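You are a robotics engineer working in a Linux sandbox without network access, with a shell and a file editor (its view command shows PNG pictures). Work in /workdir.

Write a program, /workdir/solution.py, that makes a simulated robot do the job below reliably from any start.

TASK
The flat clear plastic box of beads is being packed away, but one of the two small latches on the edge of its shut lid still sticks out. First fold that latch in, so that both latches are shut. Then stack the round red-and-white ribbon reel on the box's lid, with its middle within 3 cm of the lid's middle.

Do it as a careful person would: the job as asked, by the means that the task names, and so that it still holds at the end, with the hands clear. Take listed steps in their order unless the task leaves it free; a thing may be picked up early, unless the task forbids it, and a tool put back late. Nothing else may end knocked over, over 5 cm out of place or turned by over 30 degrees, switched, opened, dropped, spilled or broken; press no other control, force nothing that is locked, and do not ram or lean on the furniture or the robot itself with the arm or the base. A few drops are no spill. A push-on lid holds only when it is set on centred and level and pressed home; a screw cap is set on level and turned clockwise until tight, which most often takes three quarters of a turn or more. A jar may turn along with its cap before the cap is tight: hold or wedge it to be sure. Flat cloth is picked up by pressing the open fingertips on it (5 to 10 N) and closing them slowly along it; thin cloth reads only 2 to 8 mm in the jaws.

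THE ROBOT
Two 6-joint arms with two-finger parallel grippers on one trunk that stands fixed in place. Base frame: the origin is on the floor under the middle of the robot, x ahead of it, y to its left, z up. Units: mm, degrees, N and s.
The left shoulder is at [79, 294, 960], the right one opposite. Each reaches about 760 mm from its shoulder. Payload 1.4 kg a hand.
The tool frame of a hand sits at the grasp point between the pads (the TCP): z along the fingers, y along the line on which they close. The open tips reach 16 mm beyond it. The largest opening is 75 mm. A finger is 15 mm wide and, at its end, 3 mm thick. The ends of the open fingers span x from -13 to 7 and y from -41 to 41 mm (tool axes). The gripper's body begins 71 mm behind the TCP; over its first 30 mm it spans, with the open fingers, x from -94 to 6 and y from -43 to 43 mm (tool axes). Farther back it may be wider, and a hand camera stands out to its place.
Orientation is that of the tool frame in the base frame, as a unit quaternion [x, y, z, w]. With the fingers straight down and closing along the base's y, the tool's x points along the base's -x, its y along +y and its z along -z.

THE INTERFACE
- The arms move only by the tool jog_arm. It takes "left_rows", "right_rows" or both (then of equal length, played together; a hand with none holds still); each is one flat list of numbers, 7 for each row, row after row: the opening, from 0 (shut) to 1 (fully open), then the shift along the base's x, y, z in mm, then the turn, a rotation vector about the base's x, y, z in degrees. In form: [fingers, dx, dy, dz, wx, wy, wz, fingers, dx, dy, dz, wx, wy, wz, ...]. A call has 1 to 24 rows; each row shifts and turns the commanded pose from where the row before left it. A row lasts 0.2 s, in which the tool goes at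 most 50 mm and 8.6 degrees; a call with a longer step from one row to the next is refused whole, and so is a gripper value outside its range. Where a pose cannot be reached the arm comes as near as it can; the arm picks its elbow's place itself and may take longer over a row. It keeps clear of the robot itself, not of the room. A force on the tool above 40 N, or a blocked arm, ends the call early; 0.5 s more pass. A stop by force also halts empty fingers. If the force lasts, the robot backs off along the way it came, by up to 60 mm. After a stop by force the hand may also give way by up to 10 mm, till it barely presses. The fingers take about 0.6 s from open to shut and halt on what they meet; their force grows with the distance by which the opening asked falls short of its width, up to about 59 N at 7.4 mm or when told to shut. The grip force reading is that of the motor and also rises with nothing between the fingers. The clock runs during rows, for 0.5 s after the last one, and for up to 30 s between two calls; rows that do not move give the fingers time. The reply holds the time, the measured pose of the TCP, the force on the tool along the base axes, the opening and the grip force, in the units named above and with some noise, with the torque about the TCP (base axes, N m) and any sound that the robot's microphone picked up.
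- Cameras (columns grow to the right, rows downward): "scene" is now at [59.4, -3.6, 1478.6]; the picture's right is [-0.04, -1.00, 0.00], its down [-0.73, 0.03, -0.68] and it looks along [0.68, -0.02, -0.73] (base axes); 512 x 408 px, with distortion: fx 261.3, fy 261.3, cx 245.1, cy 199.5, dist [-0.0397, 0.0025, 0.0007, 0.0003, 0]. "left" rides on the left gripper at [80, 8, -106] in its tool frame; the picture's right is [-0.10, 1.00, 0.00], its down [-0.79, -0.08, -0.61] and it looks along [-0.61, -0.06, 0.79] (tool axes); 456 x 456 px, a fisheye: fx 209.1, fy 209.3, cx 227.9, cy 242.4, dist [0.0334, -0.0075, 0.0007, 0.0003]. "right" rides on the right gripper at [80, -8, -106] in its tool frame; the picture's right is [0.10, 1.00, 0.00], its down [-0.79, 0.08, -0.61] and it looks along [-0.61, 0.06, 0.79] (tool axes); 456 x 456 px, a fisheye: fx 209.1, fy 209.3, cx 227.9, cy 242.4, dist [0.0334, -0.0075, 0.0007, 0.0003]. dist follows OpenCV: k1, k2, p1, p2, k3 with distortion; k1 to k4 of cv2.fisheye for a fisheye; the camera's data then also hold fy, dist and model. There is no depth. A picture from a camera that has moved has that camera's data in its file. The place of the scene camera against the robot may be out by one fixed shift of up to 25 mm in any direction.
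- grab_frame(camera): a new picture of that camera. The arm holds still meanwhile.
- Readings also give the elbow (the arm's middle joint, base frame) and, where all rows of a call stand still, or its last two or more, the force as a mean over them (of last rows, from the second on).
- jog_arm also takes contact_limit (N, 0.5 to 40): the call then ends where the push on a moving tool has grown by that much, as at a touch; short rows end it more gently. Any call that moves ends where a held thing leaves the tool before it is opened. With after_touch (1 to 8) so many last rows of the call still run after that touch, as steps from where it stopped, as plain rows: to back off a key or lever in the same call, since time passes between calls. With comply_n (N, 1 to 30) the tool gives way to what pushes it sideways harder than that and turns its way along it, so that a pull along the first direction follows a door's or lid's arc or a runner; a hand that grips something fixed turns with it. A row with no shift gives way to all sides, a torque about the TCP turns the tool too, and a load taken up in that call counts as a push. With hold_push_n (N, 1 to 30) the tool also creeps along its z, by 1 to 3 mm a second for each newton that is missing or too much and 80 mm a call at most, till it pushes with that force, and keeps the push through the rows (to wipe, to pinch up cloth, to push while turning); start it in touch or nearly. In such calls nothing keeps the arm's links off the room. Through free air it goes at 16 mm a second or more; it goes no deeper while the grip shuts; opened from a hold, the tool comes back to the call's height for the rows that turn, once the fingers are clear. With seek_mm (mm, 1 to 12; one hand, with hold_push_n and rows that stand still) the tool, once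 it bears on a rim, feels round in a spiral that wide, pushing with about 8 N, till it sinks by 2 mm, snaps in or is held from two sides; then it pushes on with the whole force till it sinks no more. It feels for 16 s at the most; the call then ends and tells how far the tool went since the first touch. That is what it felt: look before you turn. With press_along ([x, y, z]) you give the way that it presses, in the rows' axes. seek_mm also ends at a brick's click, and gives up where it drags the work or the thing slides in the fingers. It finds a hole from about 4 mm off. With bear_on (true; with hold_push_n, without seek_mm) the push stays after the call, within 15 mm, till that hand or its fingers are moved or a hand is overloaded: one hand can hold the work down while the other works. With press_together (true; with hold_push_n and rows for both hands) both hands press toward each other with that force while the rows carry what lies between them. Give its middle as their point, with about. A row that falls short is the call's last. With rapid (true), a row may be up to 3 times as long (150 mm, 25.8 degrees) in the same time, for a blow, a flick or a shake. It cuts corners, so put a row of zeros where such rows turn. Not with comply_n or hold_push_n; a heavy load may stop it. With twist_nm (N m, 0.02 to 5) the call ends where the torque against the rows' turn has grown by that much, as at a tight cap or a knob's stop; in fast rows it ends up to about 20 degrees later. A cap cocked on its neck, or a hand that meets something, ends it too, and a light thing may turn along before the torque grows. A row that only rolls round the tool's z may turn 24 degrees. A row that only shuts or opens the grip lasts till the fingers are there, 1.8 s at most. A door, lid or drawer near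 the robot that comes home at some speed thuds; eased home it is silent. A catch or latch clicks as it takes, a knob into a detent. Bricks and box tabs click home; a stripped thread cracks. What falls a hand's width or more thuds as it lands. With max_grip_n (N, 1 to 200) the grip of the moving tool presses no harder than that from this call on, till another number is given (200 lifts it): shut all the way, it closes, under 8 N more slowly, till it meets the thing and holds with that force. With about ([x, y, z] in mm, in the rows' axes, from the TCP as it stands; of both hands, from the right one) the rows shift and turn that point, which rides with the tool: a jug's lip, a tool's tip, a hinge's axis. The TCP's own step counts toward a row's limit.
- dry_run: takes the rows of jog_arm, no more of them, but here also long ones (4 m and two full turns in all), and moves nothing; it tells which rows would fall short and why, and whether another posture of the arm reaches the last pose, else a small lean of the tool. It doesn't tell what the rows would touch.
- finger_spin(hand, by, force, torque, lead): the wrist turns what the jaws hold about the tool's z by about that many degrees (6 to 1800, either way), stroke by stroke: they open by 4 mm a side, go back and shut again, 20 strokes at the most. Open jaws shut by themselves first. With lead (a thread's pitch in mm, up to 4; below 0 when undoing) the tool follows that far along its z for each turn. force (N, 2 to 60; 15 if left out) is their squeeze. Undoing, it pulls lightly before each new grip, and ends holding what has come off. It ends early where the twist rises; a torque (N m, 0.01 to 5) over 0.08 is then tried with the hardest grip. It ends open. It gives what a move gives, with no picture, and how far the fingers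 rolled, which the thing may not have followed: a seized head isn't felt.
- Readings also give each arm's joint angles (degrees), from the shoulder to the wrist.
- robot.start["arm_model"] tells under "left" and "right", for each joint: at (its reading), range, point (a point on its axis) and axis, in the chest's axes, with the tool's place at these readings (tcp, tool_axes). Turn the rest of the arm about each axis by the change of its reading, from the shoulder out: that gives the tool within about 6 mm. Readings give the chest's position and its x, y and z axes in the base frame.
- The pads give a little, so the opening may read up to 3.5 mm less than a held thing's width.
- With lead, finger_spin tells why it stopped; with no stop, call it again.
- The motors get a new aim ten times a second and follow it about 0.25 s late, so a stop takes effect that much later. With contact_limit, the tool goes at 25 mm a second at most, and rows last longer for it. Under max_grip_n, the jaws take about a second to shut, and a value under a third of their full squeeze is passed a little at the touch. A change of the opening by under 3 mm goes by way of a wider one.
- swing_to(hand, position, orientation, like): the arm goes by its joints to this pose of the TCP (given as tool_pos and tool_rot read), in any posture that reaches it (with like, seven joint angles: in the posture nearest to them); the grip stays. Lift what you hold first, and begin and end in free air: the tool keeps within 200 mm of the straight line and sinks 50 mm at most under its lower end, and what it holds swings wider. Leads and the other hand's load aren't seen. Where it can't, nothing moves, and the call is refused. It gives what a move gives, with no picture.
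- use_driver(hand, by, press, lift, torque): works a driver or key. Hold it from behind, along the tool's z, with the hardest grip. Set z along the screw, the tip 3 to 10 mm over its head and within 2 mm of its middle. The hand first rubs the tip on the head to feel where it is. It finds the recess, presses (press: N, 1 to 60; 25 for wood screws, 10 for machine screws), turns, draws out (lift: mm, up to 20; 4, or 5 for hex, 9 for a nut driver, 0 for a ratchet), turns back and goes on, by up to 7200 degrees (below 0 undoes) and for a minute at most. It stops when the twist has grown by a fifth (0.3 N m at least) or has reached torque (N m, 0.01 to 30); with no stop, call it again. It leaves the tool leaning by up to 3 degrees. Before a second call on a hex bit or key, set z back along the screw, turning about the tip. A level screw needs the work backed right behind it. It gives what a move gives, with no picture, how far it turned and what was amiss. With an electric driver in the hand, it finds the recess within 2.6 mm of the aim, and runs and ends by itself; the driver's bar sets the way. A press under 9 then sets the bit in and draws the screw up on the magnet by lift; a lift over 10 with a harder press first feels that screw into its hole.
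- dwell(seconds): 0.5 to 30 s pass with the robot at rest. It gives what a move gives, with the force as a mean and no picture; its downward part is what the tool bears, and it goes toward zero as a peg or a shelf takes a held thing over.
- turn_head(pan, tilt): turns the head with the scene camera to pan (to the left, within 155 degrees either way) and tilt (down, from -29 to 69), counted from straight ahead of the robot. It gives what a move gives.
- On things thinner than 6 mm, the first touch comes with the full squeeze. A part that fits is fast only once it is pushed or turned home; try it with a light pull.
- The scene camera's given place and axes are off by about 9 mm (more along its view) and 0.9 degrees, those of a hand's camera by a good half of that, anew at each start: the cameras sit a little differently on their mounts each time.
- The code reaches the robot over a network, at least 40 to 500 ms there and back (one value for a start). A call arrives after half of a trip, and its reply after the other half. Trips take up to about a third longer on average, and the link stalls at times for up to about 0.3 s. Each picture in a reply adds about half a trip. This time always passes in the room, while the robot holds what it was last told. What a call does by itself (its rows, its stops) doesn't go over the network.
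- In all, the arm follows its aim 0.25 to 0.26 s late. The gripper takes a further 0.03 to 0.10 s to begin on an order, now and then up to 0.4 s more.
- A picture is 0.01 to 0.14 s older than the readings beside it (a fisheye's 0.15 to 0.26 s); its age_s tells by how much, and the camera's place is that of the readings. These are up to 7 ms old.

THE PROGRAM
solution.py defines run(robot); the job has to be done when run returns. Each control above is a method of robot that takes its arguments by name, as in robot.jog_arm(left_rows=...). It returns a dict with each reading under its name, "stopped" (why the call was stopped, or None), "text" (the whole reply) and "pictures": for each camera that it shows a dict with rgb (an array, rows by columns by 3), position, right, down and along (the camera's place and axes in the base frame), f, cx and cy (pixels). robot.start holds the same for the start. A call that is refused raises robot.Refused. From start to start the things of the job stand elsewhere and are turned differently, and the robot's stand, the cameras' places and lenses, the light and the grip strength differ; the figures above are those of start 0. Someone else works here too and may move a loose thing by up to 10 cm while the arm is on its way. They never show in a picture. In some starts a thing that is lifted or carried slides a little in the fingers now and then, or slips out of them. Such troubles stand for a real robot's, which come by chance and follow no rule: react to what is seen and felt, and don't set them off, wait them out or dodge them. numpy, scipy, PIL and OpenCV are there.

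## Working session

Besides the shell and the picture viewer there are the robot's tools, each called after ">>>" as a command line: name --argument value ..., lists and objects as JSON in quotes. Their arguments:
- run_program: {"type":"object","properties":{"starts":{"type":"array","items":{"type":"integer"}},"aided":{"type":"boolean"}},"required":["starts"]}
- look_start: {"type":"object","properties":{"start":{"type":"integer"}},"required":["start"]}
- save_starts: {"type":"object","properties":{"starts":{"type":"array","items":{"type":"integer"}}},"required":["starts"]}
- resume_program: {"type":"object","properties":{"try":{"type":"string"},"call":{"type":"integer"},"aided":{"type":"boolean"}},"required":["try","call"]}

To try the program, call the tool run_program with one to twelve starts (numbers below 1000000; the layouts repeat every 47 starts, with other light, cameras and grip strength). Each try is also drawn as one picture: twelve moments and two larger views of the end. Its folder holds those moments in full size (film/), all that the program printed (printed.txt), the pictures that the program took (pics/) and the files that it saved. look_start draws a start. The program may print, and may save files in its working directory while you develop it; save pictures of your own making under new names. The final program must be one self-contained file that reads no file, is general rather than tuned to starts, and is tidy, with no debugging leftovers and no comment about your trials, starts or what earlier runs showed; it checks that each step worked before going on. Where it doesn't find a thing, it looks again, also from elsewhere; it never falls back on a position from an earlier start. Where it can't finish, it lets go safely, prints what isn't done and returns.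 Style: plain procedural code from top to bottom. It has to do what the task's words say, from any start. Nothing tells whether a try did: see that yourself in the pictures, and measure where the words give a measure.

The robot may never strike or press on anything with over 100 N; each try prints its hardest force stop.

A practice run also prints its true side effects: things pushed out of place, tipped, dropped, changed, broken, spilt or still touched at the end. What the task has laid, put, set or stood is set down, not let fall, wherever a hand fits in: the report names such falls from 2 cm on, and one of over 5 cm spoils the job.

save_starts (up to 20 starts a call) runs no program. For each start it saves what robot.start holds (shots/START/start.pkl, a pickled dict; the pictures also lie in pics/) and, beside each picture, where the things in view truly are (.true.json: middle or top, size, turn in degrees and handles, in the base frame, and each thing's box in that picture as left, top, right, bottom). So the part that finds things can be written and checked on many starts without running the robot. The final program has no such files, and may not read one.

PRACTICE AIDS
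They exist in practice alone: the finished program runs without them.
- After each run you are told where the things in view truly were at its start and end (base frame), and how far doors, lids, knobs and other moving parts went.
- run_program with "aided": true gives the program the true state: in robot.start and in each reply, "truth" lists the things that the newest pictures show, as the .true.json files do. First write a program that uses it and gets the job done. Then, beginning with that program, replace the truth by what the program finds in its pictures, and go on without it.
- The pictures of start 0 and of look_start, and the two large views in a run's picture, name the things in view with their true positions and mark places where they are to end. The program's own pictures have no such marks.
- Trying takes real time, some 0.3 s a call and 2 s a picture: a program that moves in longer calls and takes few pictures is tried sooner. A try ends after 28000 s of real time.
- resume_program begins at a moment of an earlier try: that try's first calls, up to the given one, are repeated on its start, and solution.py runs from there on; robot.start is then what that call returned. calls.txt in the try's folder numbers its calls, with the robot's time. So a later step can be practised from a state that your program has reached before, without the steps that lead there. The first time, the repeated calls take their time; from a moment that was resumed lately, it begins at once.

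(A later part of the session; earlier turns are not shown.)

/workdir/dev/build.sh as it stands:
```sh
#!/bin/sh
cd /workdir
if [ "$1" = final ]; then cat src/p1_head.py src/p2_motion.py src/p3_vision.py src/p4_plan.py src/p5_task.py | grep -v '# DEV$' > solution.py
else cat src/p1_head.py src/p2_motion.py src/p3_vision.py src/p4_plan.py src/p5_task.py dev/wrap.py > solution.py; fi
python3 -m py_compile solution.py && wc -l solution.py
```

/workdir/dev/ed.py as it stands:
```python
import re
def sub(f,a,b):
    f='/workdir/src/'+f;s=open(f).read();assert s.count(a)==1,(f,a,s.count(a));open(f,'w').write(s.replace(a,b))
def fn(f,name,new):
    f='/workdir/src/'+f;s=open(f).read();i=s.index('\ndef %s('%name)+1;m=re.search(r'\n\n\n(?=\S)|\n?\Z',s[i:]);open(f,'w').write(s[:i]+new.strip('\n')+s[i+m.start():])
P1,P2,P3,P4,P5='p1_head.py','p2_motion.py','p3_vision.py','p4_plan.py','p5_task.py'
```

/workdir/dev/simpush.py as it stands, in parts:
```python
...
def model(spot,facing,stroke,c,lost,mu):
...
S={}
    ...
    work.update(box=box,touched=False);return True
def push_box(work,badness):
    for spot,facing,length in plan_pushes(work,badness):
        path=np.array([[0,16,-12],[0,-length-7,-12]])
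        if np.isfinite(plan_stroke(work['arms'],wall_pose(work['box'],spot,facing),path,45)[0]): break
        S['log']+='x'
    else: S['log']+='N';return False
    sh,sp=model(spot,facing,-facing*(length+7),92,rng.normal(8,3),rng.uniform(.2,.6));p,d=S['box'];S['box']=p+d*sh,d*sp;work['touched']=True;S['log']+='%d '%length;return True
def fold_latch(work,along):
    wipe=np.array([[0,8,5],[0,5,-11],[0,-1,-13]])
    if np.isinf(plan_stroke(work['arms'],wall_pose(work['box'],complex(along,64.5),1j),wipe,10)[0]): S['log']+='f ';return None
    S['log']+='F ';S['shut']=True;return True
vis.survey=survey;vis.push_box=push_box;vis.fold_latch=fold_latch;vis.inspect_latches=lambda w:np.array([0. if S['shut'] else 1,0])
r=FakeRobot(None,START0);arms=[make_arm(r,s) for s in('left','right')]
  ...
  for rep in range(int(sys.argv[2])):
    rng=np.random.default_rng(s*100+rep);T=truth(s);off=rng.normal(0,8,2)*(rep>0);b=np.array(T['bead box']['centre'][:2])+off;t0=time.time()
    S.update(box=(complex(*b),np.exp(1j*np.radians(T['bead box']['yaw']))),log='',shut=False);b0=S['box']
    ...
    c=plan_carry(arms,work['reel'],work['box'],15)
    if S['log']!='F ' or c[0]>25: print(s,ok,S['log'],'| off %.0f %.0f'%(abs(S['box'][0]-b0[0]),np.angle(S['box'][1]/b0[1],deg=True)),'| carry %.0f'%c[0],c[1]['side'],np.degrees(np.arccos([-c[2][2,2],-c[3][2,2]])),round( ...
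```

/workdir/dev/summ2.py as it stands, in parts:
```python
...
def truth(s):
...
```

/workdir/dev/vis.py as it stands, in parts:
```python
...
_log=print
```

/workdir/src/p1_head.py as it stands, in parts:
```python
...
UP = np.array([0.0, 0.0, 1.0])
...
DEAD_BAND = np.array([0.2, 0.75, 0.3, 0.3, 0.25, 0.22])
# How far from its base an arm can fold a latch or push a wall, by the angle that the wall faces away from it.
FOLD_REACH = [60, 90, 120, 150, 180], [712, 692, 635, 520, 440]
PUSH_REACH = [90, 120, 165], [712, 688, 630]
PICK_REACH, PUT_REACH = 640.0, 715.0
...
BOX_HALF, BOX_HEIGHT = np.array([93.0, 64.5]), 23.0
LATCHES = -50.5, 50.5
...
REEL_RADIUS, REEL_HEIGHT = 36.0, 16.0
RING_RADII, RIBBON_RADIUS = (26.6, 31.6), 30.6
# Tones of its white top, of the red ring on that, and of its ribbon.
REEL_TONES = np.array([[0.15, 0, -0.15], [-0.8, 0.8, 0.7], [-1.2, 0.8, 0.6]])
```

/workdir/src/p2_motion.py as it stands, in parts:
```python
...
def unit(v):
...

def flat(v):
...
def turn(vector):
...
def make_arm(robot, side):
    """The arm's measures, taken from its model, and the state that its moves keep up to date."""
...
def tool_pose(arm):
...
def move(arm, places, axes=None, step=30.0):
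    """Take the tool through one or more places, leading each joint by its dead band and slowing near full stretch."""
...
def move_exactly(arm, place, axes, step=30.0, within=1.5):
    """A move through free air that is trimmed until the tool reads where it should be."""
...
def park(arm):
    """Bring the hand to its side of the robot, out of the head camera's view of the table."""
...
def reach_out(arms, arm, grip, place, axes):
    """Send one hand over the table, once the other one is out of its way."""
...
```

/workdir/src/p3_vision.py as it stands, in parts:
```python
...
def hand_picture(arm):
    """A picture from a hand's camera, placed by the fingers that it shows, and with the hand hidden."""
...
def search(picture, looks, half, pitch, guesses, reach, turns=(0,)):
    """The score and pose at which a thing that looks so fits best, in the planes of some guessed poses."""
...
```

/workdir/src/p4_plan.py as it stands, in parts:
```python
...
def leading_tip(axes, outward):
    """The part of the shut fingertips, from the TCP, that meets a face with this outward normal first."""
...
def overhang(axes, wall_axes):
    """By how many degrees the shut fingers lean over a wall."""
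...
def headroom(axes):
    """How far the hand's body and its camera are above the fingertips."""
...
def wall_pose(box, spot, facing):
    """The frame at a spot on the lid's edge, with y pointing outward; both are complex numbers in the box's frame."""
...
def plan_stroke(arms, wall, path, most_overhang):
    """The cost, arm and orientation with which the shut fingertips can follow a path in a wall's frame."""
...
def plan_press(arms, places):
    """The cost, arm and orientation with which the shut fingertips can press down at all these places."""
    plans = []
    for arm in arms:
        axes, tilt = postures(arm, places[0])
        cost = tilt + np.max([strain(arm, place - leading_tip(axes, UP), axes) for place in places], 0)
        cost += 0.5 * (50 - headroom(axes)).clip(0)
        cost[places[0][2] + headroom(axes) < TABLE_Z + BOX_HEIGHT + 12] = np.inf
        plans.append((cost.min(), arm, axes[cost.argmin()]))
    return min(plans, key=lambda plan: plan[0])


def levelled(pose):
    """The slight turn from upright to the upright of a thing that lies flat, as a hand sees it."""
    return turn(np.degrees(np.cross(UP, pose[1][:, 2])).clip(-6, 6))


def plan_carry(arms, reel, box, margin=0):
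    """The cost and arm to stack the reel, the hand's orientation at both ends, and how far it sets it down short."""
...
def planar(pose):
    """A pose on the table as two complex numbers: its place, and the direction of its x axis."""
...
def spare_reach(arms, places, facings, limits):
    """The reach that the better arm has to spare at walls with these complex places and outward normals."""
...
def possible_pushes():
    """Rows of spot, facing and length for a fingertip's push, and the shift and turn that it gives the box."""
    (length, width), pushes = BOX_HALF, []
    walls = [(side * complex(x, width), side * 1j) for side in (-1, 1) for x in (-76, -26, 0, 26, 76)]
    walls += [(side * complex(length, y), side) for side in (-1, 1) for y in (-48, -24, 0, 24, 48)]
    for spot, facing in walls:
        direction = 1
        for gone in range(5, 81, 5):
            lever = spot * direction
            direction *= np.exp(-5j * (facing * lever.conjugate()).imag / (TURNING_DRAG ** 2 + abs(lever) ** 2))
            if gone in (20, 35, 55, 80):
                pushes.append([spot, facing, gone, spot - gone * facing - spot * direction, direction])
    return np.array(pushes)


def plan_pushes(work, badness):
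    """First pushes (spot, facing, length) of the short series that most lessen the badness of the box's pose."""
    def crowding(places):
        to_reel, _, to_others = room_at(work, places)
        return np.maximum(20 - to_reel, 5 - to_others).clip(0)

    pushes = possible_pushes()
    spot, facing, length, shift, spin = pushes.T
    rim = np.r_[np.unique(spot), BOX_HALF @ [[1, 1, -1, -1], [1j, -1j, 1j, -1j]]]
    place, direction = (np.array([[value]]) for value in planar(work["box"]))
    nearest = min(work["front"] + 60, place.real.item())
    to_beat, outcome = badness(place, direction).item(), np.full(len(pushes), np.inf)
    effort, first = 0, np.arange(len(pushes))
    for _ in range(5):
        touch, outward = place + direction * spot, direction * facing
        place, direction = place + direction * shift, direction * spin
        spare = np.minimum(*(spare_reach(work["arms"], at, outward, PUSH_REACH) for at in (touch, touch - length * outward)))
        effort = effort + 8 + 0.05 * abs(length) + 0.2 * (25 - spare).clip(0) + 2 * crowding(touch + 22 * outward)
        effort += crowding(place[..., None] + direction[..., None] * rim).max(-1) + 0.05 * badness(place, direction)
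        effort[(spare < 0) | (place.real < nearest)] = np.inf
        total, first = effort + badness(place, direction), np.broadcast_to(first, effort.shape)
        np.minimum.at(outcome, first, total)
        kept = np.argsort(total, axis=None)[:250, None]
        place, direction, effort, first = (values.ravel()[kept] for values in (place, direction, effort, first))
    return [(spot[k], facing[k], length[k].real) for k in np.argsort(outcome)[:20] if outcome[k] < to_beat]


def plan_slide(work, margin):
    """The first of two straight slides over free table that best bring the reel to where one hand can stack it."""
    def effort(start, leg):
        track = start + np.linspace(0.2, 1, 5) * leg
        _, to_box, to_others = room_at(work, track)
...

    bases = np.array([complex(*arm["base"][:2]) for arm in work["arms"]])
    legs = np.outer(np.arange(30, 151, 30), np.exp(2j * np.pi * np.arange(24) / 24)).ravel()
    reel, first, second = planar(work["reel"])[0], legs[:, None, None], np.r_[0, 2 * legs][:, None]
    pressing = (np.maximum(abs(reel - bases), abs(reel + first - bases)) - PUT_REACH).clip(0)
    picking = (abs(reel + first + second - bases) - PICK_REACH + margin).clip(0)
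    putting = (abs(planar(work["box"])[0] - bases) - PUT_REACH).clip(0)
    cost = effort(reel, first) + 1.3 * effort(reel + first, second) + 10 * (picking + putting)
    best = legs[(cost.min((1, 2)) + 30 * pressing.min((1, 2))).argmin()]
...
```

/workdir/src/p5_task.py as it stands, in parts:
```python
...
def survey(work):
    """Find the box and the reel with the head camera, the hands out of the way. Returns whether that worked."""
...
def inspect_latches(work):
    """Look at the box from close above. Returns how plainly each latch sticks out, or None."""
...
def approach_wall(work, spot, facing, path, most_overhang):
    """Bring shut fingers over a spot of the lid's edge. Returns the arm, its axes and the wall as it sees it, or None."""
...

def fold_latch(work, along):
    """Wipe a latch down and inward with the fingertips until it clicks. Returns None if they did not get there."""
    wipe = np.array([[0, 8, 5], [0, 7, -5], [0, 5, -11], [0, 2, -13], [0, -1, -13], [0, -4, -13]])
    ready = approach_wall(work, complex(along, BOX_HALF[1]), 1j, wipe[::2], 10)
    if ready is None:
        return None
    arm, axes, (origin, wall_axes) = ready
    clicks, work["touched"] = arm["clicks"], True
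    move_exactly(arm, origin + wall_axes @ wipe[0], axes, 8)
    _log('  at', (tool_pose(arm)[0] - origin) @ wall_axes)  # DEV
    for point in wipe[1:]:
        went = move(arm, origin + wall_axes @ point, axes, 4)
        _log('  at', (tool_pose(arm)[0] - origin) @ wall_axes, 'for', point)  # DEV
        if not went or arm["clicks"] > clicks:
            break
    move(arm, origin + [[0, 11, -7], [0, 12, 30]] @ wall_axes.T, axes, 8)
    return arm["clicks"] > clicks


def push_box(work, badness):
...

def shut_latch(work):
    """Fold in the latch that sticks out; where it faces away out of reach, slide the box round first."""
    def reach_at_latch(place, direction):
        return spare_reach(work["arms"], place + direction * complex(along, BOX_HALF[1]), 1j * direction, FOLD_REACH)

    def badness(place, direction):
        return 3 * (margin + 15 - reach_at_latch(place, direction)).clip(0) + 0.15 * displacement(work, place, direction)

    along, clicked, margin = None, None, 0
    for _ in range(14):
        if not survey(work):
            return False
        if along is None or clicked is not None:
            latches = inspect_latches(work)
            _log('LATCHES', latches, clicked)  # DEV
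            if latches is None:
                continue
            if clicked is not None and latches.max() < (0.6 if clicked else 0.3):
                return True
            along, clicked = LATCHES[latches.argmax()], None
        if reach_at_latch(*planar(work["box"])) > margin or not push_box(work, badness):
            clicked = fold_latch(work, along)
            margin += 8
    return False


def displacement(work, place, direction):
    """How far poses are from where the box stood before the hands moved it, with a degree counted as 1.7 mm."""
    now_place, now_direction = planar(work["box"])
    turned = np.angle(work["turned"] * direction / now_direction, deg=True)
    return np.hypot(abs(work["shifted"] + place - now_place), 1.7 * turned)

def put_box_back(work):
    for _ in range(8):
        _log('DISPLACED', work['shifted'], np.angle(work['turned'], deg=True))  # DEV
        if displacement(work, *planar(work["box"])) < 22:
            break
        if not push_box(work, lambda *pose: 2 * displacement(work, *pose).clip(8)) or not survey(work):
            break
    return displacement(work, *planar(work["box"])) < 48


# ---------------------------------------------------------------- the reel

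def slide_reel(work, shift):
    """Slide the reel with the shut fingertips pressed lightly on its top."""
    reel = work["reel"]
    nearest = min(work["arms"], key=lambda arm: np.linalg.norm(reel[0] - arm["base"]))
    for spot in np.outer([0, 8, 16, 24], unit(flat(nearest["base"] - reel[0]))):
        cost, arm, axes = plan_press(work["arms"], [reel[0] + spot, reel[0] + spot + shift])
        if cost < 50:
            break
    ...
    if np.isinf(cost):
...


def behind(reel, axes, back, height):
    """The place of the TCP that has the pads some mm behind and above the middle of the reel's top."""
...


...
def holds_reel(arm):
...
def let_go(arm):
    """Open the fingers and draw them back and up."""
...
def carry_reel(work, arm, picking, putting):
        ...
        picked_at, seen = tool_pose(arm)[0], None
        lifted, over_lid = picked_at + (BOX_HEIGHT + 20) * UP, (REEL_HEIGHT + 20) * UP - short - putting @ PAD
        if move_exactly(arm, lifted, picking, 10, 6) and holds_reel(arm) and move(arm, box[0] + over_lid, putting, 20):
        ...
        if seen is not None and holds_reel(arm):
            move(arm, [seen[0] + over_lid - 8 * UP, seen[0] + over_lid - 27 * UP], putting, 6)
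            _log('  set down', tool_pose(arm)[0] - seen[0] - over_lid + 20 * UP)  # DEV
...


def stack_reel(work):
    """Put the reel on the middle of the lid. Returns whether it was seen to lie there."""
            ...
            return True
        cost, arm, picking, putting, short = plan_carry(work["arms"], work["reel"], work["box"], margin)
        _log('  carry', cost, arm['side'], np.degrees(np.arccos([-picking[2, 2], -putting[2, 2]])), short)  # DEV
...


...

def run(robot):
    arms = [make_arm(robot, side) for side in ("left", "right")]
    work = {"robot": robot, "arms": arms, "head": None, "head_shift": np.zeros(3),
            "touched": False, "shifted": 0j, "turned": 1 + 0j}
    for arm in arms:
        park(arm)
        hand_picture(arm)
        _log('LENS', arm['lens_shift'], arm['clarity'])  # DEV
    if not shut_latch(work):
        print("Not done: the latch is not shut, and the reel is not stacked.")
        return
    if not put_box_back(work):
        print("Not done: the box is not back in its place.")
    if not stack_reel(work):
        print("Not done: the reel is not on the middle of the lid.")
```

```bash
cd /workdir/dev; python3 - <<'E'
from ed import *
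import re
sub(P4,"cost += 0.5 * (50 - headroom(axes)).clip(0)","cost += 0.5 * (50 - headroom(axes)).clip(0) + 150 * (abs(axes[:, 2, 1]) - 0.45).clip(0)")
sub(P4,'''"""Rows of spot, facing and length for a fingertip's push, and the shift and turn that it gives the box."""''','''"""Rows of spot, facing and length of a push on a wall or a drag on the lid, and the box's shift and turn."""''')
sub(P4,"    for spot, facing in walls:\n","    drags = [(-40 * facing, facing) for facing in np.exp(2j * np.pi * np.arange(16) / 16)]\n    for spot, facing in walls + drags:\n")
sub(P4,"    rim = np.r_[np.unique(spot),","    on_lid = abs(spot) < BOX_HALF[1]\n    rim = np.r_[np.unique(spot[~on_lid]),")
sub(P4,"""        spare = np.minimum(*(spare_reach(work["arms"], at, outward, PUSH_REACH) for at in (touch, touch - length * outward)))
        effort = effort + 8 + 0.05 * abs(length) + 0.2 * (25 - spare).clip(0) + 2 * crowding(touch + 22 * outward)
""","""        spare = np.minimum(*(spare_reach(work["arms"], at, np.where(on_lid, -outward, outward), PUSH_REACH)
                             for at in (touch, touch - length * outward)))
        effort = effort + 8 + 15 * on_lid + 0.05 * abs(length) + 0.2 * (25 - spare).clip(0)
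        effort += 2 * crowding(touch + 22 * outward)
""")
s=open('/workdir/src/'+P5).read();i=s.index('def slide_reel(');j=s.index('def behind(');open('/workdir/src/'+P5,'w').write(s[:i]+s[j:])
sub(P5,"def push_box(",'''def drag(work, find, thing, spots, shift, force):
    """Slide a thing with the shut fingertips pressed on its top by about so many N, at the handiest of some spots."""
    plans = [(*plan_press(work["arms"], thing[0] + [spot, spot + shift]), spot) for spot in spots]
    cost, arm, axes, spot = min(plans, key=lambda plan: plan[0] + 0.6 * np.linalg.norm(plan[3]))
    _log('DRAG', shift, spot, cost, arm['side'], axes[2] * 100)  # DEV
    if np.isinf(cost):
        return False
    spot = spot - leading_tip(axes, UP)
    reach_out(work["arms"], arm, 0, thing[0] + spot + 70 * UP, axes)
    for reach, height in (54, 35), (20, -4):
        thing = find(hand_picture(arm), thing, reach)
        if thing is None or not move(arm, thing[0] + spot + height * UP, axes, 8):
            return True
    end = thing[0] + spot + shift
    lever = flat(end - shift / 2 - arm["base"])
    press = force * SOFTNESS * (lever @ lever) * (UP + 0.45 * unit(lever))
    arm["trim"] -= press
    if move(arm, [end - shift, end], axes, 8):
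        move(arm, end + flat(end - tool_pose(arm)[0]).clip(-25, 25), axes, 8)
    _log('  missed', end - tool_pose(arm)[0])  # DEV
    arm["trim"] += press
    move(arm, tool_pose(arm)[0] + 30 * UP, axes, 8)
    return True


def push_box(''')
fn(P5,'push_box','''
def push_wall(work, spot, facing, length):
    """Push the box by a fingertip on its side. Returns False if no arm can do that."""
    path = np.array([[0, 16, -12], [0, -length - 7, -12]])
    if np.isinf(plan_stroke(work["arms"], wall_pose(work["box"], spot, facing), path, 45)[0]):
        return False
    _log('PUSH', spot, facing, path[1] * [1, 1, 0])  # DEV
    ready = approach_wall(work, spot, facing, path, 45)
    if ready is not None:
        arm, axes, (origin, wall_axes) = ready
        path = path + [[0, 0, 0], [0, 11 * np.tan(np.radians(overhang(axes, wall_axes).clip(0, 45))), 0]]
        start, end = origin + path @ wall_axes.T
        if move(arm, [start + 20 * wall_axes[:, 2], start], axes, 10) and move(arm, end, axes, 6):
            move(arm, end + 0.7 * flat(end - tool_pose(arm)[0]).clip(-12, 12), axes, 6)
        _log('  missed', (end - tool_pose(arm)[0]) @ wall_axes)  # DEV
        clear = tool_pose(arm)[0] + 8 * wall_axes[:, 1]
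        move(arm, [clear, clear + 40 * UP], axes, 10)
    return True


def slide_box(work, badness):
    """Slide the box one step toward a pose of less badness. Returns whether there was such a step."""
    box, work["touched"] = work["box"], True
    for spot, facing, length in plan_pushes(work, badness):
        if abs(spot) < BOX_HALF[1]:
            place, axes = wall_pose(box, spot, facing)
            if drag(work, find_box, box, [place - box[0]], -length * axes[:, 1], 10):
                return True
        elif push_wall(work, spot, facing, length):
            return True
    return False
''')
s=open('/workdir/src/'+P5).read();open('/workdir/src/'+P5,'w').write(s.replace('push_box(','slide_box('))
sub(P5,"def behind(",'''def slide_reel(work, shift):
    reel = work["reel"]
    inward = unit(min((flat(arm["base"] - reel[0]) for arm in work["arms"]), key=np.linalg.norm))
    drag(work, find_reel, reel, np.outer([0, 12, 24], inward), shift, 3.5)


def behind(''')
sub(P1,"# How far from its base","# How far the hand gives way, for each N and each squared mm of its distance from the base.\nSOFTNESS = 1.37e-5\n# How far from its base")
s=open('simpush.py').read()
i=s.index('def push_box');j=s.index('def fold_latch')
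s=s[:i]+'''def push_wall(work,spot,facing,length):
    path=np.array([[0,16,-12],[0,-length-7,-12]])
    if np.isinf(plan_stroke(work['arms'],wall_pose(work['box'],spot,facing),path,45)[0]): S['log']+='x';return False
    sh,sp=model(spot,facing,-facing*(length+7),92,rng.normal(8,3),rng.uniform(.2,.6));p,d=S['box'];S['box']=p+d*sh,d*sp;S['log']+='%d '%length;return True
def drag(work,find,thing,spots,shift,force):
    c,_,ax=plan_press(work['arms'],thing[0]+[spots[0],spots[0]+shift])
    if np.isinf(c): S['log']+='y';return False
    p,d=S['box'];S['box']=p+complex(*shift[:2])*rng.uniform(.7,1.05),d*np.exp(1j*rng.normal(0,.05));S['log']+='D%.0f(%.2f) '%(np.linalg.norm(shift),abs(ax[2,1]));return True
'''+s[j:]
s=s.replace('vis.push_box=push_box','vis.push_wall=push_wall;vis.drag=drag')
s=s.replace("T=truth(s);","T=truth(s) if s<47 else rand(rng);").replace("S={}\n",'''S={}
def rand(rng):
    while 1:
        b=rng.uniform([520,-55],[745,255]);r=b+rng.uniform([-230,-390],[200,-160])
        if min(np.hypot(b[0]-60,b[1]-y) for y in(-300,300))<735 and 390<r[0]<730 and -320<r[1]<10: return {'bead box':dict(centre=b,yaw=rng.uniform(-180,0)),'ribbon reel':dict(centre=r)}
''').replace("print(s,ok,","print(s,b.round(),round(T['bead box']['yaw']),ok,").replace("np.degrees(np.arccos([-c[2][2,2],-c[3][2,2]])),","")
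open('simpush.py','w').write(s)
E
./build.sh; python3 simpush.py '[8,34,43,39]' 2 & python3 simpush.py 'range(100,140)' 1 > /tmp/o; wait; cat /tmp/o
```

```text
1026 solution.py
8 [572. 190.] -108 True 80 55 F 80 35 35  | off 4 2 | carry 42 right 8  3s
8 [566. 186.] -108 True 80 55 F 80 35 35  | off 7 -0 | carry 34 right 4  3s
34 [672. 117.] -131 True 80 80 F 80 80  | off 9 -7 | carry 78 right 36  2s
34 [653. 114.] -131 True 80 80 F 80 80 35  | off 6 -1 | carry 54 right 20  3s
43 [690. 112.] -70 True D80(0.43) 80 F 80 55 20  | off 8 1 | carry inf left 0 [-145.   39.    0.] 3s
43 [693. 111.] -70 True D80(0.43) 80 F 80 55  | off 9 -3 | carry 95 right 44  2s
39 [583. 160.] -124 True 80 35 F 55 55  | off 6 3 | carry 20 right 0  2s
39 [577. 172.] -124 True 80 20 F 80  | off 8 -3 | carry 22 right 0  2s
100 [636.  76.] -149 True 80 20 F 80 35  | off 11 -4 | carry 18 right 0  2s
101 [547.  84.] -88 True 55 F 35 20  | off 6 2 | carry 5 right 0  2s
102 [602.  32.] -129 True 55 F 35  | off 19 -6 | carry 6 right 0  1s
105 [686. 181.] -71 True D55(0.35) 80 F 80 35  | off 3 7 | carry 7 left 0  2s
106 [667.  92.] -122 True 80 80 F 80 55 35  | off 4 0 | carry inf left 0 [-58.  16.   0.] 3s
108 [680. 214.] -121 True D80(0.33) 80 80 F 80 55 35  | off 10 -1 | carry inf left 0 [-145.   39.    0.] 3s
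109 [585. 251.] -118 True 80 F 80  | off 17 0 | carry 3 left 0  1s
110 [663. 237.] -173 True 55 F 80 35  | off 6 2 | carry 5 left 0  2s
111 [589.  93.] -102 True 80 80 F 55 80  | off 6 -4 | carry 11 right 0  2s
113 [700. 197.] -6 True F  | off 0 0 | carry inf left 0 [-78.  45.   0.] 0s
114 [585. 205.] -67 True 55 F 35  | off 19 5 | carry inf left 0 [-87.  23.   0.] 1s
115 [598.  49.] -135 True 55 F 55  | off 4 -5 | carry 8 right 0  1s
116 [663. 213.] -62 True 80 F 80  | off 16 1 | carry 6 left 0  1s
117 [583. 226.] -124 True 80 F 80  | off 19 -0 | carry 5 left 0  1s
118 [590. 196.] -120 True 80 20 F 80 20  | off 9 -3 | carry 0 left 0  2s
119 [552. 222.] -76 True 55 F 35  | off 18 4 | carry 2 left 0  1s
120 [592.  -7.] -97 True 80 35 F 80 35  | off 8 1 | carry 5 right 0  2s
121 [697.  41.] -144 True D80(0.50) 80 F 35 80  | off 13 -5 | carry inf left 0 [-58. -16.   0.] 2s
122 [720. 181.] -5 True F  | off 0 0 | carry inf left 0 [-52.  30.   0.] 0s
125 [640. 128.] -106 True 80 80 55 F 55 80 80  | off 14 -1 | carry 60 right 24  4s
126 [619. 219.] -106 True 80 80 F 80 55 35  | off 5 -2 | carry inf left 0 [-52.  30.   0.] 3s
127 [688. 201.] -147 True 80 80 F 80 55 D35(0.43)  | off 8 -10 | carry 8 left 0  3s
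129 [648.  20.] -87 True 80 80 F 35 80  | off 3 5 | carry 13 right 0  2s
132 [717. 249.] -139 True D80(0.43) 80 F 80 35 20  | off 4 0 | carry 10 left 0  3s
133 [568. 134.] -163 True F  | off 0 -0 | carry inf left 0 [-52.  30.   0.] 0s
139 [603. 148.] -97 True 80 55 F 80 20 35  | off 8 3 | carry 22 right 0  3s
```

```bash
cd /workdir/dev; python3 - <<'E'
from ed import *
sub(P4,"def levelled(",'''def stacking_arms(work):
    """The arms that reach the middle of the lid, or else those that come nearest to it."""
    spans = [np.linalg.norm(flat(work["box"][0] - arm["base"])) for arm in work["arms"]]
    return [arm for arm, span in zip(work["arms"], spans) if span < max(PUT_REACH, min(spans) + 20)]


def levelled(''')
sub(P4,'''    bases = np.array([complex(*arm["base"][:2]) for arm in work["arms"]])
''','''    bases, stackers = ([complex(*arm["base"][:2]) for arm in arms] for arms in (work["arms"], stacking_arms(work)))
''')
sub(P4,"abs(reel - bases), abs(reel + first - bases)","abs(reel - np.array(bases)), abs(reel + first - bases)")
sub(P4,"second - bases) - PICK_REACH","second - stackers) - PICK_REACH")
sub(P4,'''    putting = (abs(planar(work["box"])[0] - bases) - PUT_REACH).clip(0)\n''','')
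sub(P4,"10 * (picking + putting)","10 * picking")
sub(P5,'plan_carry(work["arms"], work["reel"]','plan_carry(stacking_arms(work), work["reel"]')
fn(P5,'fold_latch','''
def fold_latch(work, along):
    """Wipe a latch down and inward with the fingertips until it clicks. Returns whether they got to wipe it."""
    wipe = np.array([[0, 8, 5], [0, 7, -5], [0, 5, -11], [0, 2, -13], [0, -1, -13], [0, -4, -13], [0, -8, -12]])
    ready = approach_wall(work, complex(along, BOX_HALF[1]), 1j, wipe[::2], 10)
    if ready is None:
        return False
    arm, axes, (origin, wall_axes) = ready
    clicks = arm["clicks"]
    move_exactly(arm, origin + wall_axes @ wipe[0], axes, 8)
    _log('  at', (tool_pose(arm)[0] - origin) @ wall_axes)  # DEV
    for point in wipe[1:]:
        went = move(arm, origin + wall_axes @ point, axes, 4)
        _log('  at', (tool_pose(arm)[0] - origin) @ wall_axes, 'for', point)  # DEV
        if not went or arm["clicks"] > clicks:
            break
    move(arm, origin + [[0, 11, -7], [0, 12, 30]] @ wall_axes.T, axes, 8)
    return True
''')
fn(P5,'shut_latch','''
def shut_latch(work):
    """Fold in the latch that sticks out; where it faces away out of reach, slide the box round first."""
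    def reach_at_latch(place, direction):
        latch = place + direction * complex(LATCHES[chosen], BOX_HALF[1])
        return spare_reach(work["arms"], latch, 1j * direction, FOLD_REACH) - margin

    def badness(place, direction):
        return 3 * (15 - reach_at_latch(place, direction)).clip(0) + 0.15 * displacement(work, place, direction)

    chosen, wipes, margin = None, np.zeros(2), 0
    for _ in range(18):
        if not survey(work):
            return False
        if chosen is None:
            latches = inspect_latches(work)
            _log('LATCHES', latches, wipes)  # DEV
            if latches is None:
                continue
            signs = latches.max() < 0.6, any(arm["clicks"] for arm in work["arms"]), wipes.sum() > 2
            if sum(signs) > 1:
                return True
            chosen = (latches - 0.4 * wipes).argmax()
        if reach_at_latch(*planar(work["box"])) > 0 or not slide_box(work, badness):
            margin = min(margin + 10, 40)
            if fold_latch(work, LATCHES[chosen]):
                wipes[chosen] += 1
                chosen = None
    return False
''')
fn(P5,'put_box_back','''
def put_box_back(work):
    """Slide the box back if the hands moved it. Returns whether its latches are shut after that."""
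    slides = 0
    while displacement(work, *planar(work["box"])) > 22 + 2 * slides and slides < 12:
        _log('DISPLACED', np.round(work['shifted']), round(np.angle(work['turned'], deg=True)))  # DEV
        if not slide_box(work, lambda *pose: 2 * displacement(work, *pose).clip(8)) or not survey(work):
            break
        slides += 1
    return slides == 0 or shut_latch(work)
''')
fn(P5,'run','''
def run(robot):
    arms = [make_arm(robot, side) for side in ("left", "right")]
    work = {"robot": robot, "arms": arms, "head": None, "head_shift": np.zeros(3),
            "touched": False, "shifted": 0j, "turned": 1 + 0j}
    shut = stacked = False
    try:
        for arm in arms:
            park(arm)
            hand_picture(arm)
            _log('LENS', arm['lens_shift'], arm['clarity'])  # DEV
        shut = shut_latch(work) and put_box_back(work)
        stacked = shut and stack_reel(work)
    except robot.Refused as refusal:
        print("The robot refused a call:", refusal)
    for arm in arms:
        if holds_reel(arm):
            move(arm, tool_pose(arm)[0] - (BOX_HEIGHT + CLEARANCE) * UP, step=8)
            let_go(arm)
        park(arm)
    if not shut:
        print("Not done: the latch is not shut.")
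    if abs(work["shifted"]) > 50 or abs(np.angle(work["turned"], deg=True)) > 30:
        print("Not done: the box is not back in its place.")
    if not stacked:
        print("Not done: the reel is not on the middle of the lid.")
''')
sub(P5,"(BOX_HEIGHT + 20) * UP, (REEL_HEIGHT + 20) * UP","(BOX_HEIGHT + CLEARANCE) * UP, (REEL_HEIGHT + CLEARANCE) * UP")
sub(P5,"seen[0] + over_lid - 27 * UP","seen[0] + over_lid - (CLEARANCE + 7) * UP")
sub(P1,"# Tones of its white top","# How far above the lid it is carried.\nCLEARANCE = 20.0\n# Tones of its white top")
E
./build.sh
cat > lg.sh <<'E'
#!/bin/sh
# one-line-ish summary of a run
for d in "$@"; do python3 - $d <<'P'
import sys,re
d=sys.argv[1];o=[];at=None;n=lambda l:re.findall(r'-?\d+\.?\d*|inf',l)
for l in open(d+'/dev.log'):
    v=n(l)
    if l.startswith('LENS'): o.append('lens%.2f'%float(v[-1]))
    elif l.startswith('SURVEY'): o.append('S(%s,%s)'%(v[0][1:],v[1][1:]))
    elif l.startswith('LATCHES'): o.append('L'+l[8:l.find(']')+1].replace('  ',' ') if 'None' not in l else 'Lnone')
    elif l.startswith('APPROACH'): o.append('A'+('l' if 'left' in l else 'r')+('inf' if 'inf' in l else ''))
    elif l.startswith('  replanned'): o.append('oh%.0f'%float(v[1])+('INF' if 'inf' in l else ''))
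    elif l.startswith('  box score'): o.append('b'+v[0][1:]) if float(v[0])<.6 else 0
    elif l.startswith('  box share'): o.append('sh'+v[0][1:]) if float(v[0])<.9 else 0
    elif l.startswith('  reel score'): o.append('r(%s,%s)'%(v[0][1:],v[1][1:])) if float(v[0])<.65 or float(v[1])>.16 else 0
    elif l.startswith('  reel not'): o.append('NOREEL')
    elif l.startswith('  at'):
        if at: o.append('click@'+','.join('%.0f'%float(x) for x in v[:3])+'/'+(v[4] if len(v)>4 else ''))
        at=None
    elif l.startswith('PUSH'): o.append('PUSH'+v[-2].rstrip('.'))
    elif l.startswith('DRAG'): o.append('DRAG(%.0f,%.0f)'%(float(v[0]),float(v[1])))
    elif l.startswith('DISPL'): o.append('D'+l[10:].strip())
    elif l.startswith('STACK'): o.append('ON(%.0f,%.0f)'%(float(v[0]),float(v[1])) if 'True' in l else 'ST')
    elif l.startswith('  carry'): o.append('c%.0f'%float(v[0])+('l' if 'left' in l else 'r' if 'right' in l else '/%.0f'%float(v[1]))) if not o[-1].startswith('ON') else 0
    elif l.startswith('  set down'): o.append('down%.0f'%float(v[2]))
    elif l[0].isdigit():
        if 'heard:' in l: at='click' in l;o.append('' if at else re.search(r'heard:\S+',l)[0])
        if 'grip_reel>set_grip' in l: o.append('grip'+re.search(r' o (\S+)',l)[1])
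        if 'stopped' in l or 'out of reach' in l: o.append('<%s %s>'%(v[0],l[re.search('stopped|out of reach',l).start():].split('|')[0][:90]))
print(d[5:],' '.join(x for x in o if x),open(d+'/printed.txt').read().strip()[-600:])
P
done
E
```

```text
1048 solution.py
```

>>> run_program --starts '[137,114,140,115,124,128,99,113]' --aided true

```text
start 137: the program ran to its end; ended at 235 s after 116 calls; force stops 0; side effects: none; picture: runs/023_start137/film.png
truly, at the start (base frame, mm): ribbon reel middle [686.0, -134.0, 758.0], turned -66.0 degrees; bead box middle [690.0, 112.0, 760.0], turned -70.0 degrees
truly, at the end (base frame, mm): left bead box latch middle [721.0, 190.0, 767.0], turned to -0.0 degrees (shut 0.0, open 70.0); ribbon reel middle [693.0, 112.0, 781.0], turned -43.0 degrees; bead box middle [689.0, 113.0, 760.0], turned -60.0 degrees
truly, parts that move: bead box lid turns from 0 (shut) to 184 (open) degrees: -0 at the start, -0 to -0 on the way, -0 at the end; left bead box latch turns from 0 (shut) to 70 (open) degrees: 70 at the start, 0 to 70 on the way, -0 at the end; right bead box latch turns from 0 (shut) to 70 (open) degrees: -0 at the start, -0 to -0 on the way, -0 at the end; felt flower turns from 0 (shut) to 55 (open) degrees: 0.2 at the start, 0.2 to 0.2 on the way, 0.2 at the end; glue pot switch turns from 12 (shut) to -12 (open) degrees: 12 at the start, 12 to 12 on the way, 12 at the end; kitchen scale tare button slides from 0 (shut) to 2 (open) mm: -0 at the start, -0 to -0 on the way, -0 at the end

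start 114: the program ran to its end; ended at 253 s after 104 calls; force stops 0; side effects: none; picture: runs/023_start114/film.png
truly, at the start (base frame, mm): ribbon reel middle [696.0, -204.0, 758.0], turned -99.0 degrees; bead box middle [728.0, -2.0, 760.0], turned 93.0 degrees
truly, at the end (base frame, mm): left bead box latch middle [665.0, -57.0, 767.0], turned to 0.1 degrees (shut 0.0, open 70.0); ribbon reel middle [593.0, -133.0, 758.0], turned -90.0 degrees; bead box middle [728.0, -2.0, 760.0], turned 93.0 degrees; winder crank middle [604.0, 695.0, 802.0], turned to 0.0 degrees (shut 0.0, open 360.0)
truly, parts that move: winder crank turns from 0 (shut) to 360 (open) degrees: 0 at the start, 0 to 0 on the way, 0 at the end; left bead box latch turns from 0 (shut) to 70 (open) degrees: 70 at the start, 0.1 to 70 on the way, 0.1 at the end; right bead box latch turns from 0 (shut) to 70 (open) degrees: -0 at the start, -0 to -0 on the way, -0 at the end; bead box lid turns from 0 (shut) to 184 (open) degrees: -0 at the start, -0 to -0 on the way, -0 at the end; felt flower turns from 0 (shut) to 55 (open) degrees: 0.2 at the start, 0.2 to 0.2 on the way, 0.2 at the end; winder spool turns from 0 (shut) to 360 (open) degrees: 0 at the start, 0 to 0 on the way, 0 at the end
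Not done: the reel is not on the middle of the lid.

start 140: the program ran to its end; ended at 170 s after 81 calls; force stops 0; side effects: none; picture: runs/023_start140/film.png
truly, at the start (base frame, mm): ribbon reel middle [706.0, -174.0, 758.0], turned 145.0 degrees; bead box middle [736.0, 71.0, 760.0], turned 91.0 degrees; bead box lid middle [737.0, 71.0, 772.0], turned to -0.0 degrees (shut 0.0, open 184.0); index card middle [730.0, 300.0, 751.0], turned -85.0 degrees
truly, at the end (base frame, mm): left bead box latch middle [671.0, 20.0, 767.0], turned to -0.0 degrees (shut 0.0, open 70.0); ribbon reel middle [724.0, 74.0, 781.0], turned 169.0 degrees; bead box middle [737.0, 71.0, 760.0], turned 91.0 degrees; winder crank middle [604.0, 695.0, 802.0], turned to 0.0 degrees (shut 0.0, open 360.0)
truly, parts that move: bead box lid turns from 0 (shut) to 184 (open) degrees: -0 at the start, -0 to 0.2 on the way, -0 at the end; winder crank turns from 0 (shut) to 360 (open) degrees: 0 at the start, 0 to 0 on the way, 0 at the end; left bead box latch turns from 0 (shut) to 70 (open) degrees: 70 at the start, 0 to 70 on the way, -0 at the end; right bead box latch turns from 0 (shut) to 70 (open) degrees: -0 at the start, -0 to -0 on the way, -0 at the end; glue pot switch turns from 12 (shut) to -12 (open) degrees: 12 at the start, 12 to 12 on the way, 12 at the end; felt flower turns from 0 (shut) to 55 (open) degrees: 0.2 at the start, 0.2 to 0.2 on the way, 0.2 at the end; felt flower turns from 0 (shut) to 55 (open) degrees: 0 at the start, 0 to 0 on the way, 0 at the end; crackle bead turns from 0 (shut) to 55 (open) degrees: -0 at the start, -0 to -0 on the way, -0 at the end

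start 115: the program ran to its end; ended at 135 s after 65 calls; force stops 0; side effects: none; picture: runs/023_start115/film.png
truly, at the start (base frame, mm): ribbon reel middle [702.0, -118.0, 758.0], turned 11.0 degrees; bead box middle [608.0, 185.0, 760.0], turned 165.0 degrees; bead box lid middle [609.0, 186.0, 772.0], turned to -0.0 degrees (shut 0.0, open 184.0)
truly, at the end (base frame, mm): left bead box latch middle [640.0, 108.0, 767.0], turned to 0.0 degrees (shut 0.0, open 70.0); ribbon reel middle [604.0, 187.0, 781.0], turned 27.0 degrees; bead box middle [608.0, 185.0, 760.0], turned 165.0 degrees; right bead box latch middle [542.0, 135.0, 767.0], turned to -0.0 degrees (shut 0.0, open 70.0); bead box lid middle [609.0, 186.0, 772.0], turned to -0.0 degrees (shut 0.0, open 184.0)
truly, parts that move: bead box lid turns from 0 (shut) to 184 (open) degrees: -0 at the start, -0 to -0 on the way, -0 at the end; left bead box latch turns from 0 (shut) to 70 (open) degrees: 70 at the start, 0 to 70 on the way, 0 at the end; right bead box latch turns from 0 (shut) to 70 (open) degrees: -0 at the start, -0 to -0 on the way, -0 at the end; felt flower turns from 0 (shut) to 55 (open) degrees: 0.2 at the start, 0.2 to 0.2 on the way, 0.2 at the end; kitchen scale tare button slides from 0 (shut) to 2 (open) mm: -0 at the start, -0 to -0 on the way, -0 at the end

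start 124: the program ran to its end; ended at 168 s after 87 calls; force stops 0; side effects: none; picture: runs/023_start124/film.png
truly, at the start (base frame, mm): ribbon reel middle [638.0, -66.0, 758.0], turned 100.0 degrees; bead box middle [608.0, 170.0, 760.0], turned -148.0 degrees; bead box lid middle [608.0, 170.0, 772.0], turned to -0.0 degrees (shut 0.0, open 184.0); index card middle [780.0, 350.0, 751.0], turned -85.0 degrees
truly, at the end (base frame, mm): ribbon reel middle [620.0, 176.0, 781.0], turned 123.0 degrees; bead box middle [621.0, 174.0, 760.0], turned -152.0 degrees; bead box lid middle [620.0, 174.0, 772.0], turned to -0.0 degrees (shut 0.0, open 184.0)
truly, parts that move: bead box lid turns from 0 (shut) to 184 (open) degrees: -0 at the start, -0 to -0 on the way, -0 at the end; right bead box latch turns from 0 (shut) to 70 (open) degrees: -0 at the start, -0 to -0 on the way, -0 at the end; left bead box latch turns from 0 (shut) to 70 (open) degrees: 70 at the start, 0 to 70 on the way, -0 at the end; felt flower turns from 0 (shut) to 55 (open) degrees: 0.2 at the start, 0.2 to 0.2 on the way, 0.2 at the end; kitchen scale tare button slides from 0 (shut) to 2 (open) mm: -0 at the start, -0 to -0 on the way, -0 at the end; glue pot switch turns from 12 (shut) to -12 (open) degrees: 12 at the start, 12 to 12 on the way, 12 at the end; winder crank turns from 0 (shut) to 360 (open) degrees: 0 at the start, 0 to 0 on the way, 0 at the end

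start 128: the program ran to its end; ended at 255 s after 126 calls; force stops 0; side effects: none; picture: runs/023_start128/film.png
truly, at the start (base frame, mm): ribbon reel middle [658.0, -268.0, 758.0], turned -176.0 degrees; bead box middle [672.0, 117.0, 760.0], turned -131.0 degrees; bead box lid middle [671.0, 118.0, 772.0], turned to -0.0 degrees (shut 0.0, open 184.0); index card middle [730.0, 300.0, 751.0], turned -85.0 degrees
truly, at the end (base frame, mm): ribbon reel middle [651.0, 119.0, 781.0], turned -151.0 degrees; bead box middle [649.0, 122.0, 760.0], turned -138.0 degrees; winder crank middle [604.0, 695.0, 802.0], turned to 0.0 degrees (shut 0.0, open 360.0)
truly, parts that move: bead box lid turns from 0 (shut) to 184 (open) degrees: -0 at the start, -0 to -0 on the way, -0 at the end; winder crank turns from 0 (shut) to 360 (open) degrees: 0 at the start, 0 to 0 on the way, 0 at the end; felt flower turns from 0 (shut) to 55 (open) degrees: 0.2 at the start, 0.2 to 0.2 on the way, 0.2 at the end; left bead box latch turns from 0 (shut) to 70 (open) degrees: 70 at the start, -0 to 70 on the way, -0 at the end; right bead box latch turns from 0 (shut) to 70 (open) degrees: -0 at the start, -0 to -0 on the way, -0 at the end; glue pot switch turns from 12 (shut) to -12 (open) degrees: 12 at the start, 12 to 12 on the way, 12 at the end; felt flower turns from 0 (shut) to 55 (open) degrees: 0.2 at the start, 0.2 to 0.2 on the way, 0.2 at the end; crackle bead turns from 0 (shut) to 55 (open) degrees: -0 at the start, -0 to -0 on the way, -0 at the end

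start 99: the program ran to its end; ended at 111 s after 57 calls; force stops 0; side effects: none; picture: runs/023_start99/film.png
truly, at the start (base frame, mm): ribbon reel middle [665.0, -15.0, 758.0], turned -140.0 degrees; bead box middle [547.0, 236.0, 760.0], turned 96.0 degrees; bead box lid middle [548.0, 236.0, 772.0], turned to -0.0 degrees (shut 0.0, open 184.0)
truly, at the end (base frame, mm): left bead box latch middle [488.0, 178.0, 767.0], turned to -0.0 degrees (shut 0.0, open 70.0); ribbon reel middle [548.0, 236.0, 781.0], turned -121.0 degrees; bead box middle [548.0, 236.0, 760.0], turned 97.0 degrees; right bead box latch middle [476.0, 278.0, 767.0], turned to -0.0 degrees (shut 0.0, open 70.0); bead box lid middle [549.0, 236.0, 772.0], turned to -0.0 degrees (shut 0.0, open 184.0); elastic cord hank middle [516.0, 154.0, 755.0], turned 121.0 degrees
truly, parts that move: bead box lid turns from 0 (shut) to 184 (open) degrees: -0 at the start, -0 to -0 on the way, -0 at the end; left bead box latch turns from 0 (shut) to 70 (open) degrees: 70 at the start, -0 to 70 on the way, -0 at the end; right bead box latch turns from 0 (shut) to 70 (open) degrees: -0 at the start, -0 to -0 on the way, -0 at the end; kitchen scale tare button slides from 0 (shut) to 2 (open) mm: -0 at the start, -0 to -0 on the way, -0 at the end

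start 113: the program ran to its end; ended at 99 s after 56 calls; force stops 0; side effects: none; picture: runs/023_start113/film.png
truly, at the start (base frame, mm): left bead box latch middle [463.0, 107.0, 772.0], turned to 70.0 degrees (shut 0.0, open 70.0); ribbon reel middle [562.0, -102.0, 758.0], turned 44.0 degrees; bead box middle [530.0, 54.0, 760.0], turned 15.0 degrees; elastic cord hank middle [445.0, 73.0, 755.0], turned 40.0 degrees; bead box lid middle [530.0, 53.0, 772.0], turned to -0.0 degrees (shut 0.0, open 184.0); index card middle [730.0, 350.0, 751.0], turned -85.0 degrees
truly, at the end (base frame, mm): left bead box latch middle [464.0, 104.0, 767.0], turned to -0.0 degrees (shut 0.0, open 70.0); ribbon reel middle [537.0, 54.0, 781.0], turned 59.0 degrees; bead box middle [530.0, 53.0, 760.0], turned 16.0 degrees; elastic cord hank middle [444.0, 73.0, 755.0], turned 40.0 degrees
truly, parts that move: left bead box latch turns from 0 (shut) to 70 (open) degrees: 70 at the start, -0 to 70 on the way, -0 at the end; bead box lid turns from 0 (shut) to 184 (open) degrees: -0 at the start, -0 to -0 on the way, -0 at the end; right bead box latch turns from 0 (shut) to 70 (open) degrees: -0 at the start, -0 to -0 on the way, -0 at the end
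```

```bash
cd /workdir; dev/lg.sh runs/023_*
```

```text
023_start113 lens0.69 lens0.75 S(.67,.69) L[1. 0.1] Al oh-4 click@0,3,-14/2 S(.70,.69) L[-0.  0.1] ST c3r c3/31 NOREEL S(.70,.69) ST c3r c3/31 grip70.4 down6 S(.64,.66) ON(-7,-5) 
023_start114 lens0.69 lens0.71 S(.68,.68) L[1. 0.2] Ar oh-14 click@-2,9,-15/5 S(.69,.67) L[0.4 0.1] ST c63r sh.76 c48/48 r(.74,.44) S(.69,.67) ST c64r sh.53 S(.69,.67) ST c70r sh.53 S(.69,.67) ST c72r sh.48 S(.69,.67) ST c74r sh.44 S(.69,.68) ST c75r sh.56 S(.69,.67) ST c81r sh.41 S(.69,.67) ST cinfl DRAG(-52,30) S(.71,.68) ST c72r sh.46 S(.71,.68) ST c72r sh.53 S(.71,.67) ST c77r sh.57 S(.71,.67) ST c78r sh.53 S(.71,.67) ST c78r sh.59 S(.71,.67) ST c78r sh.53 S(.71,.67) Not done: the reel is not on the middle of the lid.
023_start115 lens0.79 lens0.65 S(.60,.74) L[ 1. -0.1] Al oh-4 click@1,4,-11/5 S(.61,.74) L[0. 0.1] ST cinfl DRAG(-145,39) NOREEL S(.62,.74) ST cinfl DRAG(-104,60) S(.62,.74) ST c6l c5/38 grip71.0 down-4 S(.57,.63) ON(4,0) 
023_start124 lens0.49 lens0.58 S(.68,.74) L[1. 0.3] PUSH-87 Ar oh-8 S(.70,.76) Al oh-3 click@1,-2,-17/-1 S(.69,.77) L[-0.  0.1] D(-26+66j) -15 PUSH-87 Al oh-3 S(.69,.76) S(.69,.76) L[0.2 0. ] ST cinfl DRAG(-87,23) S(.71,.76) ST c6l c3/37 grip70.7 down-3 S(.56,.70) ON(-0,-1) 
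023_start128 lens0.74 lens0.73 S(.72,.71) L[1. 0.2] PUSH-87 Al oh21 S(.71,.74) PUSH-87 Al oh9 S(.71,.73) PUSH-62 Ar oh-3 S(.71,.69) Ar oh-6 click@0,7,-10/5 S(.71,.70) L[0.1 0.3] D(-116-86j) -14 PUSH-87 Al oh-5 S(.71,.71) D(-60-34j) -5 PUSH-62 Al oh-4 S(.71,.70) S(.71,.70) L[-0. 0.] ST cinfl DRAG(-106,106) NOREEL S(.72,.70) ST cinfl DRAG(-75,130) S(.75,.70) ST c9l c6/42 grip71.0 down1 S(.61,.65) ON(-4,3) 
023_start137 lens0.64 lens0.40 S(.59,.64) L[1. 0.2] DRAG(-80,1) S(.60,.66) PUSH-62 Al oh25 S(.60,.66) Al oh-4 click@1,6,-7/5 S(.60,.66) L[0.1 0.1] D(-86-21j) 18 PUSH-27 Al oh-5 S(.60,.66) D(-74-15j) 12 PUSH-87 Al oh-4 S(.60,.64) D(-12+29j) 14 PUSH-42 Al oh-5 S(.60,.63) S(.60,.63) L[0.2 0. ] ST cinfl DRAG(-145,39) S(.65,.62) ST c11l b.59 c9/48 grip70.8 down2 S(.53,.57) ON(-7,0) 
023_start140 lens0.57 lens0.61 S(.68,.68) L[ 1. -0.] Al sh.67 S(.69,.68) Al sh.75 oh-15 click@0,4,-10/5 S(.69,.68) L[-0.1 -0.1] ST cinfl DRAG(-104,60) S(.71,.68) ST cinfl DRAG(-87,23) S(.72,.68) ST c42l b.51 c30/50 grip70.4 b.49 down6 S(.56,.64) ON(14,-1) 
023_start99 lens0.61 lens0.21 S(.66,.67) L[1. 0.2] Al oh-3 click@-1,4,-9/5 S(.66,.67) L[-0.  0.2] ST cinfl DRAG(-52,30) S(.71,.67) ST c7l c5/43 grip70.9 down2 S(.55,.58) ON(-2,-1) 
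```

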